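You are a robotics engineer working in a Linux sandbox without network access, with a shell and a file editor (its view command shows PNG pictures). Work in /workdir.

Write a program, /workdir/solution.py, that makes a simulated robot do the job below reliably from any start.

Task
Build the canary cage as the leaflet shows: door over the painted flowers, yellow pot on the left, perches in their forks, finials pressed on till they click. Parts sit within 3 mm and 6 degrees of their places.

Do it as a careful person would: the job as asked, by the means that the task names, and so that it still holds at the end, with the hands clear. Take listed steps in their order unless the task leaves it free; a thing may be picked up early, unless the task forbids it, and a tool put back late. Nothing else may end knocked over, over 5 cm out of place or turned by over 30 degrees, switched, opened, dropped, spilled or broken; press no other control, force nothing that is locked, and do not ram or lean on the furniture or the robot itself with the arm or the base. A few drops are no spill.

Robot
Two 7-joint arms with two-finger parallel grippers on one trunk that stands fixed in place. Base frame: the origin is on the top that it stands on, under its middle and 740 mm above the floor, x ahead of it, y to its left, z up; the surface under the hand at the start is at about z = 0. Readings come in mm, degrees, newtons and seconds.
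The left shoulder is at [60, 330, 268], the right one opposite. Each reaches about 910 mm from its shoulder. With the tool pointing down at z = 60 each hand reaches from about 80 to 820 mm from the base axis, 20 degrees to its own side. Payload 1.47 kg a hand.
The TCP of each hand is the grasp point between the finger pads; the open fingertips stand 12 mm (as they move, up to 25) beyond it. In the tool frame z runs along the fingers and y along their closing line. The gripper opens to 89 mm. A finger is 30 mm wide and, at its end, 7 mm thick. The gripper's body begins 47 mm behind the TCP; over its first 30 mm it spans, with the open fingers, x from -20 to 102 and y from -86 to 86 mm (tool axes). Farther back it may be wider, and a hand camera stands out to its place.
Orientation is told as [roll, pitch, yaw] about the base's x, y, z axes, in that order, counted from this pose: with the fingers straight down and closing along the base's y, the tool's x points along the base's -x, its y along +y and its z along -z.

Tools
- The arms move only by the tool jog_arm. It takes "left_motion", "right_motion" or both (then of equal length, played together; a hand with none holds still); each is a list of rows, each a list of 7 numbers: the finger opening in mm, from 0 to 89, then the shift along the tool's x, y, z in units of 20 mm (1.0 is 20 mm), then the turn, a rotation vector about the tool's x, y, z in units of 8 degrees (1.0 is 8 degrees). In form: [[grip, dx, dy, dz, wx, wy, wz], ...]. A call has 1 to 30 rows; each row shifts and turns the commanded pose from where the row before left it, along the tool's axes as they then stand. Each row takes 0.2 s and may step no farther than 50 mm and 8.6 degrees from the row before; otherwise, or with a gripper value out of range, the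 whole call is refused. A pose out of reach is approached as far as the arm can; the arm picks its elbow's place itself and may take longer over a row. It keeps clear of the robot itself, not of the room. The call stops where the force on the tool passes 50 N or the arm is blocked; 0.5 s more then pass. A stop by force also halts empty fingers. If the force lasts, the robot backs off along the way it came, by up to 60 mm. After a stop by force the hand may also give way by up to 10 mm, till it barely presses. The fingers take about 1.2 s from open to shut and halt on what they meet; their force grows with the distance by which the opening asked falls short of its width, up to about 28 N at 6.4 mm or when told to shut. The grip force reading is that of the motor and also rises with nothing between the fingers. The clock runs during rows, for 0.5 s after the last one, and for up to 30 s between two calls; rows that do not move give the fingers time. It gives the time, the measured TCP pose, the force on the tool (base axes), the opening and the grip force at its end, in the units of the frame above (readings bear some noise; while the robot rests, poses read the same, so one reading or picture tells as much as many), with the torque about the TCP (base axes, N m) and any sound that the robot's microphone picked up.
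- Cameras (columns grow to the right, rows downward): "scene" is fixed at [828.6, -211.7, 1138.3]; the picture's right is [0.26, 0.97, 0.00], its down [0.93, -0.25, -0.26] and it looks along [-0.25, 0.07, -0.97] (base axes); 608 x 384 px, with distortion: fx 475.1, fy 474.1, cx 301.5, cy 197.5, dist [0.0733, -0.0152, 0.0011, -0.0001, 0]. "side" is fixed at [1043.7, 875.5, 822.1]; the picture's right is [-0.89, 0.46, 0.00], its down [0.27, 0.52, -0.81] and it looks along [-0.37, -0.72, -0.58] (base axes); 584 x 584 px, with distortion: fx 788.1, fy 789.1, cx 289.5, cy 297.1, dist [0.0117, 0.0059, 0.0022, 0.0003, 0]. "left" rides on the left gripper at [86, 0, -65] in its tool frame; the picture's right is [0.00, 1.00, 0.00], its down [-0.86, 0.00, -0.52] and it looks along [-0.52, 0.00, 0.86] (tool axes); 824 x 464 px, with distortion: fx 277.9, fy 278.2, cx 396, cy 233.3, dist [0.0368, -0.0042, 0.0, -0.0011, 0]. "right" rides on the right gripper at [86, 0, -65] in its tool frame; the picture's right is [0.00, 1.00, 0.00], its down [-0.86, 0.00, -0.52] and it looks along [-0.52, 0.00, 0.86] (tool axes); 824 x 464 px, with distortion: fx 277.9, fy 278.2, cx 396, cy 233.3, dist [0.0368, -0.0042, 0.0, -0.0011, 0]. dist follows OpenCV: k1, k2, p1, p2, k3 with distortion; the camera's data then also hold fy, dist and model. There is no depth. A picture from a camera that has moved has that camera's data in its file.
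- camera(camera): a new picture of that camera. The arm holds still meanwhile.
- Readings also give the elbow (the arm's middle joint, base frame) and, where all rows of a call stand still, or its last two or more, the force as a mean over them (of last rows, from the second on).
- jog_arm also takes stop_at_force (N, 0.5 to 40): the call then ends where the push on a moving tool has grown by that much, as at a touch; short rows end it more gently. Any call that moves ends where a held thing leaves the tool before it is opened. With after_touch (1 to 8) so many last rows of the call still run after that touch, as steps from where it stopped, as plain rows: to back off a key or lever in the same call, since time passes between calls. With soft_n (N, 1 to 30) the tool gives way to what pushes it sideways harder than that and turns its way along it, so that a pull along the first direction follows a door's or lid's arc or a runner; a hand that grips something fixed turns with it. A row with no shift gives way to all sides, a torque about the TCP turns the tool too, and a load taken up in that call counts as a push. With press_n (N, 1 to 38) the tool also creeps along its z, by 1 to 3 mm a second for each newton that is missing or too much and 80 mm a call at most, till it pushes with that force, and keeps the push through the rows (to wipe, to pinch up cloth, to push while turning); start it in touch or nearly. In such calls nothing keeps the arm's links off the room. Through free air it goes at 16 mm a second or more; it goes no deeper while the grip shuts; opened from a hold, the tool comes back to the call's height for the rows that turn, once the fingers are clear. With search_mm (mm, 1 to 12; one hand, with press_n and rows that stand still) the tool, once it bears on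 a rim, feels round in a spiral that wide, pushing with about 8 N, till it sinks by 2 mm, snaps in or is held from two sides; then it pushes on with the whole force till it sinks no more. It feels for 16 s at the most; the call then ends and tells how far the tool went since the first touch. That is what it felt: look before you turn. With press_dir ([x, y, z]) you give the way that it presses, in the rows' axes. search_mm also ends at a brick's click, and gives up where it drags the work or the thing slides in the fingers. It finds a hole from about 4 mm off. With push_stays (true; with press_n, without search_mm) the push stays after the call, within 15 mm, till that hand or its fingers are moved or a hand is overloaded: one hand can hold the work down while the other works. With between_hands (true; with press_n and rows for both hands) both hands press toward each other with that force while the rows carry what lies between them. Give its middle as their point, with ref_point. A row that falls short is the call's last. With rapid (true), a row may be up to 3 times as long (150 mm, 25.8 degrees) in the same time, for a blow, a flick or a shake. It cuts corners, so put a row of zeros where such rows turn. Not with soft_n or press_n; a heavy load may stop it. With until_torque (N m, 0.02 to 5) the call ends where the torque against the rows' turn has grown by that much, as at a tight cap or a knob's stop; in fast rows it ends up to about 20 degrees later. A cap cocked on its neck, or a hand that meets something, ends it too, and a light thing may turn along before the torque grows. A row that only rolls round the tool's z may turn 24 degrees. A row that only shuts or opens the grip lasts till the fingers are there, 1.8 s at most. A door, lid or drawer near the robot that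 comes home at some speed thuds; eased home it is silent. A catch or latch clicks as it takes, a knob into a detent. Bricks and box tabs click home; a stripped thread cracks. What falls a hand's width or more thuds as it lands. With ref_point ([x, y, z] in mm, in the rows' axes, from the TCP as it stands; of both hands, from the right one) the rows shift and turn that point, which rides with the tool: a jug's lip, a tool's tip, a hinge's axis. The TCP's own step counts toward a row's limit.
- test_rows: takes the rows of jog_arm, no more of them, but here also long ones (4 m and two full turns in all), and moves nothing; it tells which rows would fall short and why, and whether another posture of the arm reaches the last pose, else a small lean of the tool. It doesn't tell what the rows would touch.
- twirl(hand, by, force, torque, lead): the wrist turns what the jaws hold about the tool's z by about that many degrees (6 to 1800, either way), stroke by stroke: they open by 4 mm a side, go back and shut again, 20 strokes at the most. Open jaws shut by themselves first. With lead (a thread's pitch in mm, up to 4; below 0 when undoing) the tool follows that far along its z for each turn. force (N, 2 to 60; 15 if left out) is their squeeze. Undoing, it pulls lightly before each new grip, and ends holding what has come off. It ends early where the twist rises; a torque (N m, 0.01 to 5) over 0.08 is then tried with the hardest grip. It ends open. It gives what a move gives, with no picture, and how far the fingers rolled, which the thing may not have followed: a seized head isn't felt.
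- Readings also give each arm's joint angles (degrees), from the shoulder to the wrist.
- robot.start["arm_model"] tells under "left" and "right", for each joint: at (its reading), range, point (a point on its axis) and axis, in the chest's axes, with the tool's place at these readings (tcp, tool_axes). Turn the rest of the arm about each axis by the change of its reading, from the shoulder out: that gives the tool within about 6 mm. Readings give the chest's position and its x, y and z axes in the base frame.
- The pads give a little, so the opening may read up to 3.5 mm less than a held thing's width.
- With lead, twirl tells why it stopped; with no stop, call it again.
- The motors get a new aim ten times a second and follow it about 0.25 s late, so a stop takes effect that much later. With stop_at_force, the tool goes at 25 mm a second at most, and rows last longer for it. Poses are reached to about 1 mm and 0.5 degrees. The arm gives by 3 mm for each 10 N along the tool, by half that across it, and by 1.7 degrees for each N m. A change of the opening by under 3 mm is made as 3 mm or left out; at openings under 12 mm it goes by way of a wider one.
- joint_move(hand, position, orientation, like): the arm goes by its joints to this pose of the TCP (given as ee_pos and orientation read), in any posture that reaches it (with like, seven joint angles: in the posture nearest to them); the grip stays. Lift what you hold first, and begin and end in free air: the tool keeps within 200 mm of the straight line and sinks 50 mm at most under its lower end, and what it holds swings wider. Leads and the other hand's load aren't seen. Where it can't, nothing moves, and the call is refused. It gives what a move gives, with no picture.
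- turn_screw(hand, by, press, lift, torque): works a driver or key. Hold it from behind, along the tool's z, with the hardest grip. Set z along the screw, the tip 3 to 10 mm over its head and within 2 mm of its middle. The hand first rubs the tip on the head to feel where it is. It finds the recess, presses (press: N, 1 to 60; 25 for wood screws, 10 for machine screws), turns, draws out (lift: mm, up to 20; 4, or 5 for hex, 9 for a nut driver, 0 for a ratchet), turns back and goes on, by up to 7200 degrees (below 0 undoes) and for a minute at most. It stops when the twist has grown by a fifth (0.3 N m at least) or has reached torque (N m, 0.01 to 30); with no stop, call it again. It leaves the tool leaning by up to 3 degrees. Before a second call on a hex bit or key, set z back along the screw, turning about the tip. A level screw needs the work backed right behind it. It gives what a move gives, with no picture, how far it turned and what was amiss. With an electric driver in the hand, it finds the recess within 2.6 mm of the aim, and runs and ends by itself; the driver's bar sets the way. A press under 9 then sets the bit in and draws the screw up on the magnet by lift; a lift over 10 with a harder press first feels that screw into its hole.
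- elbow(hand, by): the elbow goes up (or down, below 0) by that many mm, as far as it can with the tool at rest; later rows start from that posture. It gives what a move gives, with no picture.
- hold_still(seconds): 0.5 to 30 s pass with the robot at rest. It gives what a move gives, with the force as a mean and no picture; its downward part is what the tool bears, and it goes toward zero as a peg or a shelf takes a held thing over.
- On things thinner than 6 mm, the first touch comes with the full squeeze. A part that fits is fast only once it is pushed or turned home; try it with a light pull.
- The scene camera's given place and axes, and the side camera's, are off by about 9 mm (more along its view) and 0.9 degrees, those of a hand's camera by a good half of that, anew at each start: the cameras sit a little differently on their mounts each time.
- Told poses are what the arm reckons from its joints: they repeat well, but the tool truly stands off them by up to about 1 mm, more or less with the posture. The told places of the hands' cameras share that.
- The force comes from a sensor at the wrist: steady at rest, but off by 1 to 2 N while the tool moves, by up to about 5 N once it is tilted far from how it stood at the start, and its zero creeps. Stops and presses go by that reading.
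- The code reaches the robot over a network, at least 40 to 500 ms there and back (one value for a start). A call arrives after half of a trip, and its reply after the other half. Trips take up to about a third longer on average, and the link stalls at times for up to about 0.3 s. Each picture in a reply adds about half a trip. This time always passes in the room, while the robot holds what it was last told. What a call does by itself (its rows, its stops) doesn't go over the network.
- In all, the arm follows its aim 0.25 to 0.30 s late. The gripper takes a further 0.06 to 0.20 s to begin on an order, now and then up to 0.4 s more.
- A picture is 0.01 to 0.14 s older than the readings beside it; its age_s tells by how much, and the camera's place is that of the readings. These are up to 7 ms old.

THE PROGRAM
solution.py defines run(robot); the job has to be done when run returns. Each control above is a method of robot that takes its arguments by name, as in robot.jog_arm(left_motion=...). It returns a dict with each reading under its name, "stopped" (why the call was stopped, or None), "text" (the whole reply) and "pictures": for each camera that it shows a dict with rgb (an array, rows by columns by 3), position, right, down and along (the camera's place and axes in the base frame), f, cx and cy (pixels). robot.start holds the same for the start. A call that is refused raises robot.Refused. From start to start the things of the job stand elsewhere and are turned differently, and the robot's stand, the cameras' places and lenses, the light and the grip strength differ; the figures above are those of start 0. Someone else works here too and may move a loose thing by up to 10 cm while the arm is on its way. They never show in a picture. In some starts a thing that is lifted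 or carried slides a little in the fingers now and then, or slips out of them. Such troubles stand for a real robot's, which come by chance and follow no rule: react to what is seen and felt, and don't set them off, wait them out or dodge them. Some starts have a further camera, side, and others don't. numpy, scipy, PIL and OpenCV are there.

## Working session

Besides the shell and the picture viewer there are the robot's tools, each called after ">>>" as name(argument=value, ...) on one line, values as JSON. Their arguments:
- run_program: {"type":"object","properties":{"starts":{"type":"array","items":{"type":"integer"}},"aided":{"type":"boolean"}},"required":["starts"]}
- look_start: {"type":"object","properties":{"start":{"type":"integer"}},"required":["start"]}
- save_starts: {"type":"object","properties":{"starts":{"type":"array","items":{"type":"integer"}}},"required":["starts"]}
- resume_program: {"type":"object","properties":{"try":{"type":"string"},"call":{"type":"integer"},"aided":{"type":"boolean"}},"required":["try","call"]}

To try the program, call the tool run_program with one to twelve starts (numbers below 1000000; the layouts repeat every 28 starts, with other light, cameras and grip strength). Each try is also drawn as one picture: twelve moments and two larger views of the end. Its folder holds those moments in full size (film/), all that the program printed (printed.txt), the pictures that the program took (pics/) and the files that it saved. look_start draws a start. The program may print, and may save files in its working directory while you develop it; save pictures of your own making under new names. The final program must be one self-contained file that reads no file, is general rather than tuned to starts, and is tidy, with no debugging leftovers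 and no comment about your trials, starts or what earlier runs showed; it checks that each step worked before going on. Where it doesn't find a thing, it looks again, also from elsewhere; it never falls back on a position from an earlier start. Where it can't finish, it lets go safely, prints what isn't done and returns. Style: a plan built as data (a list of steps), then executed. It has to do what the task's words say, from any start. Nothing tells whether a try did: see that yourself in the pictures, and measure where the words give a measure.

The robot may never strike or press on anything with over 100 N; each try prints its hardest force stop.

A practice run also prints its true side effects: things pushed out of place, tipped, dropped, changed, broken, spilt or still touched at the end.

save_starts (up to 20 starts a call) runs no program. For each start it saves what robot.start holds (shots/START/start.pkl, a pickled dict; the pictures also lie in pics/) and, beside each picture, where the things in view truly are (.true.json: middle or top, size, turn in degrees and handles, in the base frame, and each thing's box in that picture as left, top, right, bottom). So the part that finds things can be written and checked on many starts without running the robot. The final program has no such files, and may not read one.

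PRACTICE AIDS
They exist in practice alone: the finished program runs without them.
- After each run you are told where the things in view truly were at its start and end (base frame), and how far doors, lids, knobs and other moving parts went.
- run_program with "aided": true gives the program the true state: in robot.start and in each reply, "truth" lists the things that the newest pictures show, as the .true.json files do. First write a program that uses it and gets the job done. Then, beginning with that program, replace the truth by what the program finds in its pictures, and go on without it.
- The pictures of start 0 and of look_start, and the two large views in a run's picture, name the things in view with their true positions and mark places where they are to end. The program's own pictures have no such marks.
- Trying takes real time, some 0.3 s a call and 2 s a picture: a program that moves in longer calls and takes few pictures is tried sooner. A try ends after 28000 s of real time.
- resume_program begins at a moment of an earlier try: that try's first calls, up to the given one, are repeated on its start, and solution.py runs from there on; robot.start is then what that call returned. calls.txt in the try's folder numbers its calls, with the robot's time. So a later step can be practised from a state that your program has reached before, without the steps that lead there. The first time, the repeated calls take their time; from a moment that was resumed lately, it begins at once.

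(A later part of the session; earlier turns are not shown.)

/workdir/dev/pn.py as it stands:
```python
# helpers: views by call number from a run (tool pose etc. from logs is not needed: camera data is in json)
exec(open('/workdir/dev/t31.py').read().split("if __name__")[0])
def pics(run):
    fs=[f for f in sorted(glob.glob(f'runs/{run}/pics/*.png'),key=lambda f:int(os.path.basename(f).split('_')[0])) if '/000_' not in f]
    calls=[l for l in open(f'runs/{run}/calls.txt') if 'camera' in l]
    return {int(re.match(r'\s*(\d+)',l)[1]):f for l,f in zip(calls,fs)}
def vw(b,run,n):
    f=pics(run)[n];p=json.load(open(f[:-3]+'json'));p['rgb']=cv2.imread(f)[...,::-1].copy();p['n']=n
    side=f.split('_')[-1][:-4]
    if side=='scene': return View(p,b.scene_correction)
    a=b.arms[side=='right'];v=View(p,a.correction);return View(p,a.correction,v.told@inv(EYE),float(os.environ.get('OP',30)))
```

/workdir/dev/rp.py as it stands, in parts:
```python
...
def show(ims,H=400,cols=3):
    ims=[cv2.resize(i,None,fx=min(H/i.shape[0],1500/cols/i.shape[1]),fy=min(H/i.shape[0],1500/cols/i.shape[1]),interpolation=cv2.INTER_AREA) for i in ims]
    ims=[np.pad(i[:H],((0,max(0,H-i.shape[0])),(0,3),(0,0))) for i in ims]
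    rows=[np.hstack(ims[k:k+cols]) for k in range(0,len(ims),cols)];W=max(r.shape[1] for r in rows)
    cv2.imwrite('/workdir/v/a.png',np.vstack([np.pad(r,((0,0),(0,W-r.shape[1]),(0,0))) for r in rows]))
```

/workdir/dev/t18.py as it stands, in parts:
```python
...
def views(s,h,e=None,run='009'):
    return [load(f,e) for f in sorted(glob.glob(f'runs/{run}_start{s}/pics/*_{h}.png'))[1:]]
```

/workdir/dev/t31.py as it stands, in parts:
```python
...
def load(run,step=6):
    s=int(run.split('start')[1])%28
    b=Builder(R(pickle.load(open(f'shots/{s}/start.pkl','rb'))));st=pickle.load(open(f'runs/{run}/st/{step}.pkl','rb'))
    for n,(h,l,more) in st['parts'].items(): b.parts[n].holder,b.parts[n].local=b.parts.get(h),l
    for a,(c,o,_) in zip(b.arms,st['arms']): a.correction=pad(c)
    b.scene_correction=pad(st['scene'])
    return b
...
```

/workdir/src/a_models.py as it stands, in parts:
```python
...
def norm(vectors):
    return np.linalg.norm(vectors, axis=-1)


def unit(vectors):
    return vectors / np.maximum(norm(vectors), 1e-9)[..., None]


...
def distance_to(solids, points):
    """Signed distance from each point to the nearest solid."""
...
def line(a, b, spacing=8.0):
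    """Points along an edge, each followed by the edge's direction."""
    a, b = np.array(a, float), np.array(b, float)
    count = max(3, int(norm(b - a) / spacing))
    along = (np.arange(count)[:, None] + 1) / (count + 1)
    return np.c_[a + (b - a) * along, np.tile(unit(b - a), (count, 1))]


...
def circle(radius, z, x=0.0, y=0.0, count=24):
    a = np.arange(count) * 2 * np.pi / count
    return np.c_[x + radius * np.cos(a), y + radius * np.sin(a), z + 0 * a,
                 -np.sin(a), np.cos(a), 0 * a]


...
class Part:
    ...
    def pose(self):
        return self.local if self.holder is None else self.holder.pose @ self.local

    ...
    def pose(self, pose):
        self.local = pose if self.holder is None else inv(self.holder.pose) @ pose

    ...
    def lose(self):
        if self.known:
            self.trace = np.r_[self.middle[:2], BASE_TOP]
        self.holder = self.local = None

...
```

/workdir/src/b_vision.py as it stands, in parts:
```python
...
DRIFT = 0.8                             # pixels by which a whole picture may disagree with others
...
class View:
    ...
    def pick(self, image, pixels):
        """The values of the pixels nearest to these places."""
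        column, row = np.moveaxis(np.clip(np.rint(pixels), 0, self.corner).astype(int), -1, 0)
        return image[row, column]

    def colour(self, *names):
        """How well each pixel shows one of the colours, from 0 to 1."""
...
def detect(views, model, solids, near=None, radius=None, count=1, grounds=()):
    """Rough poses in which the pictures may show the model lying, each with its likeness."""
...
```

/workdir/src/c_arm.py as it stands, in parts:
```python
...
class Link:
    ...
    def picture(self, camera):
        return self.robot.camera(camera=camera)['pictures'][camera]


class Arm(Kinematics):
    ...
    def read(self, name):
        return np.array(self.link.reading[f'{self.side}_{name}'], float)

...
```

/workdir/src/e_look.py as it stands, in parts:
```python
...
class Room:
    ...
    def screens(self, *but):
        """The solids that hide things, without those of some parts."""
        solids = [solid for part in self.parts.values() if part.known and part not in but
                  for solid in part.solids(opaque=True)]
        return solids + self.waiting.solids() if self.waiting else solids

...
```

```bash
cd /workdir
sed -n '/^== 15/,/^== 16/p' runs/026_start6/log.txt | grep -E 'LEG|!!|recognise|left the tool|> ' | sed -E 's/\[0\.0, -?0\.0, 1\.0\]|\[-0\.0, -?0\.0, 1\.0\]/up/g; s/ [0-9]+\.[0-9]s( |$)/ /' | cut -c1-175; sed -n '/^== 16/,$p' runs/026_start6/log.txt | grep recogn | head -1 | cut -c1-200;  sed -n '/^== 14/,$p' runs/026_start27/log.txt | grep -E 'recogn|> ' | cut -c1-60 | head -20 | tr '\n' ';'; grep -A12 Slipped runs/024_start{4,24}/log.txt | grep recog | cut -c1-120; python -c "import cv2;print(cv2.__version__,cv2.createLineSegmentDetector)"
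```

```text
 LEG end panel 1 right final c3.0 at[  0.    0.  145.6] z[0.0, 0.0, -1.0] (423.6 120.9 14.2|-85.9|up)>(466.4 -139.2 34.1|-99.8|up) 
 LEG end panel 2 right final c3.0 at[  0.    0.  145.6] z[0.0, 0.0, -1.0] (471.4 124.4 14.2|-85.9|up)>(466.4 -139.2 34.1|-99.8|up) 
 LEG end panel 1 right final c3.0 at[  0.    0.  145.6] z[0.0, 0.0, -1.0] (423.6 120.9 14.2|-85.9|up)>(466.4 -139.2 34.1|-99.8|up) 
 > take
  fit look_again<seize end pics[276] sup 0.75 n107 d[-0.9  0.4 -0.   0.1 -0.   0.1] -> (423.3 120.0 14.2|94.2|up) T[-0.5  0.1 -0.2] t0
  fit look_again<seize end pics[281] sup 0.76 n103 d[-0.3 -0.2 -0.  -0.  -0.  -0.2] -> (423.4 119.8 14.2|94.0|up) T[-0.6  0.4 -0.2] t0
   #283 t552 jog r4 [424.1 118.9 190.6] w0.0 F[-1.8  0.8 -0.7] j3=1  stopped in row 4 (right hand): the held thing left the tool; the commanded pose is now the measured one 
 !! Slipped it slipped out of the right hand
 > recover
 > locate
  recognise end pics[292, 296, 299] r140 0.82/0.59/311(424.4 120.4 14.4|94.1|[-0.09, -0.01, 1.0]) 0.81/0.59/293(412.0 119.7 153.6|-85.9|[0.09, 0.0, -1.0]) 0.74/0.59/310(424.4 
  recognise end pics[302, 306] r15 0.87/0.61/219(424.1 120.3 15.4|94.1|[-0.08, -0.0, 1.0]) 0.86/0.61/209(412.4 119.6 154.5|-85.8|[0.08, 0.01, -1.0]) 0.81/0.62/219(424.1 120.4 
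 LEG end panel 1 right final c3.1 at[  0.    0.  145.6] z[0.0, 0.0, -1.0] (424.1 120.3 15.4|-85.9|[-0.08, -0.0, 1.0])>(466.4 -139.2 34.1|-99.8|up) 
 > take
  fit look_again<seize end pics[312] sup 0.74 n109 d[-0.1 -0.9 -0.  -0.1  0.1  0.1] -> (423.7 119.3 15.3|94.2|[-0.08, -0.0, 1.0]) T[-0.1  0.9 -1.1] t5
  fit look_again<seize end pics[317] sup 0.66 n104 d[ 0.   0.6 -0.1  0.1 -0.2 -0. ] -> (424.0 120.1 15.3|94.2|[-0.08, -0.01, 1.0]) T[-0.1  0.3 -1. ] t5
   #319 t632 jog r4 [411.8 119.  190.6] w0.0 F[-2.1  0.6 -0.8] j3=3  stopped in row 4 (right hand): the held thing left the tool; the commanded pose is now the measured one 
 !! Slipped it slipped out of the right hand
 > recover
 > locate
  recognise end pics[329, 333, 336] r140 0.83/0.60/310(424.5 121.0 14.6|94.0|[-0.09, -0.01, 1.0]) 0.82/0.59/294(412.3 119.9 154.0|-86.0|[0.09, 0.01, -1.0]) 0.76/0.60/309(424.5
  recognise end pics[339, 343] r15 0.88/0.62/209(412.4 120.0 154.4|-85.7|[0.09, 0.0, -1.0]) 0.87/0.61/221(424.3 120.5 15.3|94.3|[-0.09, -0.0, 1.0]) 0.81/0.62/221(424.3 120.5 1
 LEG end panel 1 left relay c9.1 at[ 8.3  0.  -8.4] z[-0.5, -0.0, 0.87] (412.4 120.0 154.4|-85.7|[0.09, 0.0, -1.0])>(388.0 55.3 425.3|-60.0|[0.48, -0.84, -0.26]) 
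 LEG end panel 1 right final c9.1 at[-24.    0.  144.9] z[-0.34, 0.0, -0.94] (388.0 55.3 425.3|-60.0|[0.48, -0.84, -0.26])>(466.4 -139.2 34.1|-99.8|up) 
 > take
  fit look_again<seize end pics[348] sup 0.57 n78 d[-0.3  0.2 -0.1 -0.2  0.1 -0.3] -> (412.2 120.4 154.3|-86.0|[0.08, 0.0, -1.0]) T[-0.1  0.5 -0.6] t5
  fit look_again<seize end pics[352] sup 0.55 n91 d[-0.9  1.4 -0.1  0.2  0.2  0.6] -> (411.6 121.4 154.2|-85.4|[0.08, 0.01, -1.0]) T[ 0.8 -0.9 -0.5] t5
  fit look_again<seize end pics[357] sup 0.64 n57 d[ 0.9 -0.4  0.1 -0.5 -0.4 -0.7] -> (412.1 121.7 154.3|-86.1|[0.09, -0.0, -1.0]) T[-0.1 -0.4 -0.5] t5
 > hand_over
  fit measure_load1<hand_over end pics[363] sup 0.00 n0 d[ 0.  0.  0.  0. -0.  0.] -> (388.1 55.0 425.0|-60.1|[0.48, -0.84, -0.26]) T[ 0.3 -0.4  2.2] t75
  fit measure_load2<hand_over end pics[363] sup 0.00 n0 d[ 0.  0.  0.  0. -0.  0.] -> (388.1 55.0 425.0|-60.1|[0.48, -0.84, -0.26]) T[ 0.3 -0.4  2.2] t75
  fit measure_load8<hand_over end pics[363] sup 0.00 n0 d[ 0.  0.  0.  0. -0.  0.] -> (388.1 55.0 425.0|-60.1|[0.48, -0.84, -0.26]) T[ 0.3 -0.4  2.2] t75
  fit look_again<seize end pics[367] sup 0.55 n95 d[-1.3 -1.6  2.5 -0.1 -0.1  0.3] -> (386.3 53.3 427.3|-59.7|[0.49, -0.83, -0.26]) T[ 1.7  0.2 -0.3] t75
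  fit look_again<seize end pics[372] sup 0.63 n113 d[ 0.   0.6  0.2 -0.4  0.1 -0.7] -> (387.1 54.5 427.2|-59.5|[0.48, -0.84, -0.25]) T[ 1.7 -0.5 -0.5] t75
 > put
  fit measure_load1<aim end pics[384] sup 0.86 n58 d[0.3 0.3 0.  1.2 0.1 0.2] -> (459.1 -168.4 202.0|-100.2|[0.02, -0.0, 1.0]) T[0.5 1.5 1. ] t179
  fit measure_load2<aim end pics[384] sup 0.85 n58 d[0.2 0.3 0.2 1.2 0.1 0.2] -> (459.1 -168.4 201.9|-100.2|[0.02, -0.0, 1.0]) T[0.5 1.5 1.2] t179
  fit measure_cage<put base pics[384] sup 0.77 n495 d[ 0.   0.1 -0.4  0.   0.3  0.1] -> (569.8 -157.1 -0.4|-9.8|up) T[1.1 1.1 0.4] t0
 > lower
 > sits_right
  fit measure_cage<g base pics[397] sup 0.75 n572 d[ 0.2  0.1 -0.8  0.1  0.3  0. ] -> (569.9 -157.0 -0.8|-9.7|[0.01, -0.0, 1.0]) T[1.  1.  0.8] t0
  fit sits_right<g end pics[397] sup 0.72 n71 d[ 2.  -0.3 -0.1 -0.6 -1.8  0.1] -> (470.8 -140.4 33.7|-99.6|[-0.03, 0.01, 1.0]) T[-1.9 -0.3  0.3] t180
  recognise end pics[419, 423, 426] r140 0.79/0.66/271(437.0 -160.5 61.5|149.7|[0.14, 0.98, 0.11]) 0.79/0.65/264(456.0 -22.7 76.6|-30.3|[-0.14, -0.98, -0.11]) 0.62/0.54/257(439.9 -162.2 73.0|-30.6|[0.
 > take;  fit look_again<seize back panel pics[243] sup 0.61 n151 d[;  fit look_again<seize back panel pics[248] sup 0.59 n155 d[; > put;  fit measure_load1<aim back panel pics[257] sup 0.42 n102 d;  fit measure_load2<aim back panel pics[257] sup 0.46 n125 d;  fit measure_cage<put base pics[257] sup 0.77 n495 d[ 0.9 -;  fit measure_load1<aim back panel pics[260] sup 0.40 n101 d;  fit measure_load2<aim back panel pics[260] sup 0.54 n105 d;  fit measure_cage<put base pics[260] sup 0.78 n512 d[ 0.1 -;  fit measure_load1<aim back panel pics[263] sup 0.43 n106 d;  fit measure_load2<aim back panel pics[263] sup 0.52 n117 d;  fit measure_cage<put base pics[263] sup 0.79 n481 d[-0.1  ; > lower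;  fit measure_load1<aim back panel pics[278] sup 0.33 n111 d;  fit measure_load2<aim back panel pics[278] sup 0.39 n122 d;  fit measure_load8<aim back panel pics[278] sup 0.36 n104 d;  fit measure_cage<put base pics[278] sup 0.20 n356 d[-6.2  ; > find_again;  fit find_again<put base pics[282] sup 0.20 n515 d[ 0.7  5.;4.12.0 <built-in function createLineSegmentDetector>
```

```bash
cd /workdir
cat > dev/ln.py <<'EOF'
from scipy.ndimage import distance_transform_edt
def straight_edges(view, colour):
    """The straight edges in a picture that have a colour on a side, as pairs of rays to their ends."""
    ends = cv2.createLineSegmentDetector().detect((255 * np.sqrt(view.light[..., 0])).astype(np.uint8))[0]
    ends = np.zeros((0, 2, 2)) if ends is None else ends.reshape(-1, 2, 2).astype(float)
    shown = cv2.dilate(view.colour(colour), np.ones((5, 5)))
    ends = ends[(norm(ends[:, 0] - ends[:, 1]) > 12) & (view.pick(shown, ends.mean(1)) > 0.5)]
    points = cv2.undistortPoints(((ends - view.centre) / view.focal).reshape(-1, 1, 2), np.eye(3), np.array(view.picture['dist']))
    return unit(np.c_[points.reshape(-1, 2), np.ones(len(points))] @ view.pose[:3, :3].T).reshape(-1, 2, 3)

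def edges_in_space(views, colour, low, high):
    """Points with directions along the straight edges in a box that three pictures agree on."""
    rays = [straight_edges(view, colour) for view in views]
    planes = [unit(np.cross(pair[:, 0], pair[:, 1])) for pair in rays]
    def overlap(k, ends, which):
        """Where the edges `which` of view k begin and end along some lines, whose ends are 0 and 1."""
        across = np.cross(planes[k][which][:, None], rays[k][which])
        start, way = ends[:, 0] - views[k].eye, ends[:, 1] - ends[:, 0]
        shares = -np.sum(across * start[:, None], -1) / np.sum(across * way[:, None], -1)
        return np.clip(np.sort(shares, 1), 0, 1)
    found = []
    for a, b, c in itertools.permutations(range(len(views)), 3):
        if a > b: continue
        depth = (planes[b] @ (views[b].eye - views[a].eye)) / (rays[a] @ planes[b].T)
        ends = views[a].eye + np.moveaxis(depth, 2, 1)[..., None] * rays[a][:, None]
        i, j = np.nonzero(np.all((ends > low) & (ends < high), (2, 3)) & (np.abs(planes[a] @ planes[b].T) < 0.97))
        ends = ends[i, j]
        shares = overlap(b, ends, j)
        off = np.abs((ends - views[c].eye) @ planes[c].T).max(1)
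        n, k = np.nonzero(off < 1.6)
        ends, both = ends[n], np.stack([shares[n], overlap(c, ends[n], k)])
        first, last = both[..., 0].max(0), both[..., 1].min(0)
        for (p, q), s, t in zip(ends, first, last):
            if (t - s) * norm(q - p) > 14:
                found.append(line(p + s * (q - p), p + t * (q - p), 2))
    return np.vstack(found) if found else np.zeros((0, 6))
EOF
cat > dev/cases.py <<'EOF'
exec(open('/workdir/dev/pn.py').read())
CASES=[('026_start8',14,'back panel',(237,240,244),(561,116,85),20),('026_start11',14,'back panel',(329,333,336),(549,87,62),20),('026_start14',14,'back panel',(268,272,275),(535,99,63),20),('026_start16',14,'back panel',(300,304,308),(560,35,93),20),
('026_start6',16,'end panel 2',(419,423,426),(447,-91,69),20),('026_start6',15,'end panel 1',(329,333,336),(418,120,84),20),('026_start17',12,'post 3',(192,196,200),(475,227,106),34),('026_start20',10,'post 4',(122,126,129),(438,263,106),34)]
def case(i):
    run,step,name,ns,true,op=CASES[i];os.environ['OP']=str(op);b=load(run,step);p=b.parts[name];old=p.pose
    m=re.findall(r'DEV DROP %s \((\S+) (\S+) '%name,open(f'runs/{run}/log.txt').read())
    p.lose();near=np.array([*map(float,m[0]),34]) if m else p.trace
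    return b,p,[vw(b,run,n) for n in ns],near,np.array(true),old
EOF
cat > /tmp/t.py <<'EOF'
exec(open('/workdir/dev/cases.py').read());exec(open('/workdir/dev/ln.py').read())
import time;ims=[]
for i in (0,1,3):
    b,p,V,near,true,old=case(i);t=time.time()
    E=edges_in_space(V,'wood',np.r_[near[:2]-250,0],np.r_[near[:2]+250,230]);d=distance_to(b.screens(),E[:,:3]);print(len(E),(d>3).sum(),time.time()-t,[len(straight_edges(v,'wood')) for v in V])
    for ax in ((1,0),(1,2),(0,2)):
        im=np.full((520,800,3),255,np.uint8)
        for e,dd in zip(E,d): q=(e[:3]-np.r_[near[:2],110])*2.2;cv2.circle(im,(int(400+q[ax[0]]),int(260-q[ax[1]])),1,(0,0,255) if dd>3 else (160,160,160),-1)
        ims.append(im)
show(ims,325,3)
EOF
python /tmp/t.py
```

```text
2202 1097 0.31206250190734863 [156, 161, 162]
4337 3516 0.23503351211547852 [129, 163, 169]
1438 835 0.30840015411376953 [163, 186, 201]
```

View /workdir/v/a.png

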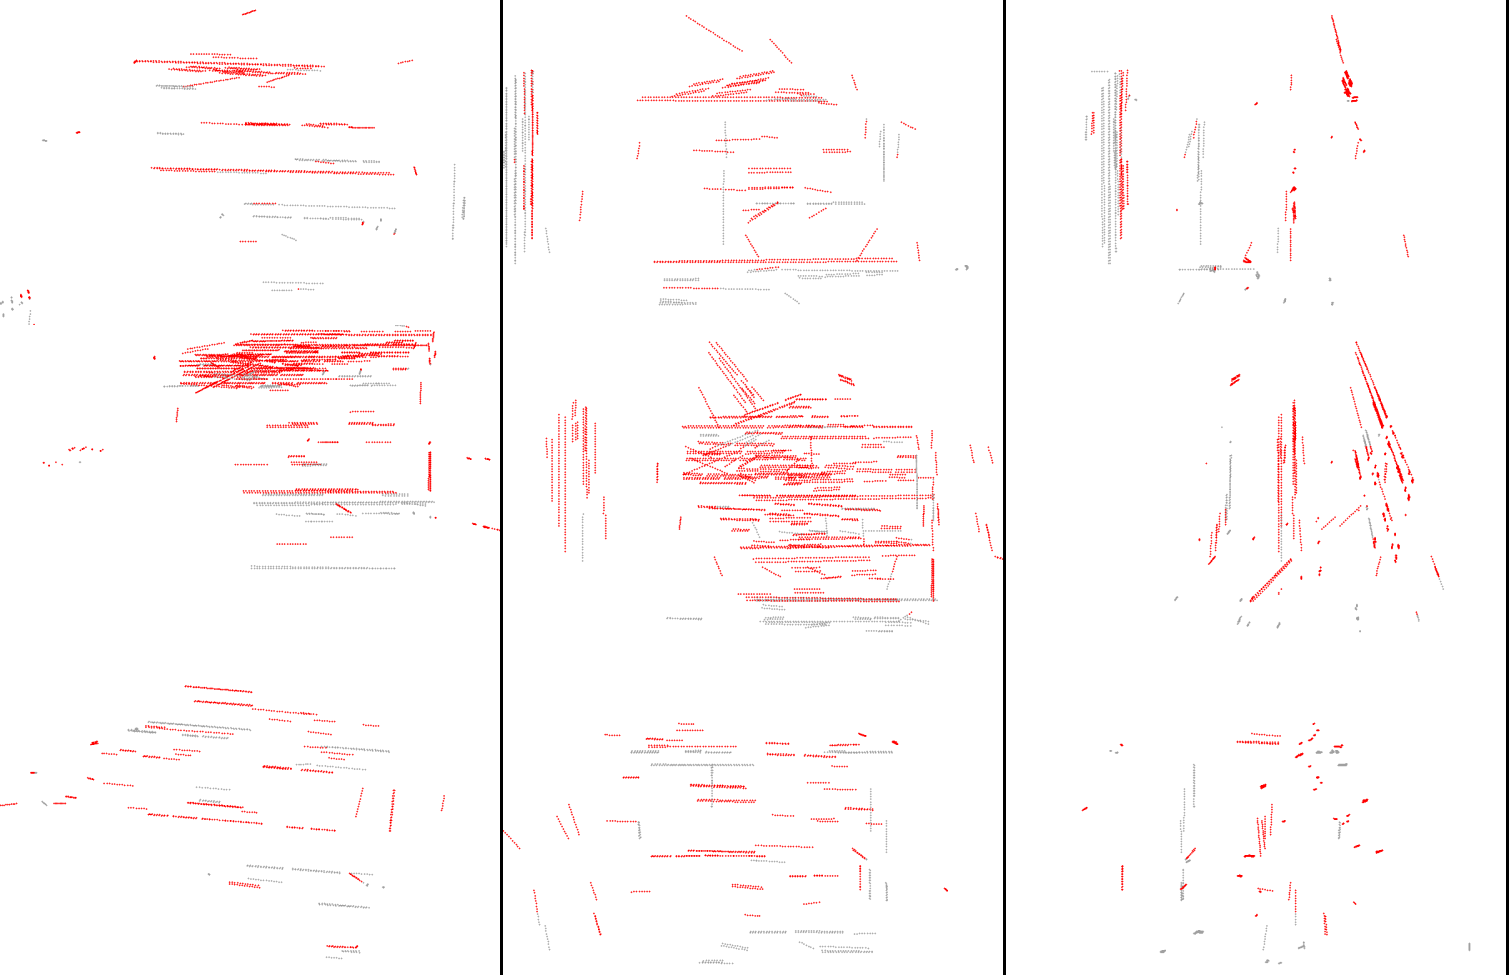

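```bash
cd /workdir; cat build.sh; ./build.sh final; wc -l src/*.py solution.py; ls runs | tail -5
```

```text
#!/bin/bash
# usage: build.sh final | build.sh dev [last step] | build.sh resume RUNDIR STEP [last step]
cd /workdir
cat src/*.py > solution.py
if [ "$1" = dev ]; then cat dev/z_log.py >> solution.py; echo "_RESUME=None;_LAST=${2:-None};_OVERLAYS=${OV:-1};_DROPS=${DROPS:-dict()};_SKIP=${SKIP:-()}" >> solution.py; fi
if [ "$1" = resume ]; then cat dev/z_log.py >> solution.py; python -c "
import pickle,sys
b=open('runs/$2/st/$3.pkl','rb').read();print('_RESUME=',b,';_LAST=${4:-None};_OVERLAYS=1;_DROPS=${DROPS:-dict()};_SKIP=${SKIP:-()}');print('resume at call',pickle.loads(b)['n'],file=sys.stderr)" >> solution.py; fi
python -c "exec(open('/workdir/solution.py').read().replace(\"open('log.txt', 'w')\",'None').replace(\"open('fits.pkl', 'wb')\",'None'))"
   604 src/a_models.py
   447 src/b_vision.py
   266 src/c_arm.py
   233 src/d_plan.py
   260 src/e_look.py
   445 src/f_work.py
  2255 solution.py
  4510 total
026_start20
026_start23
026_start27
026_start6
026_start8
```

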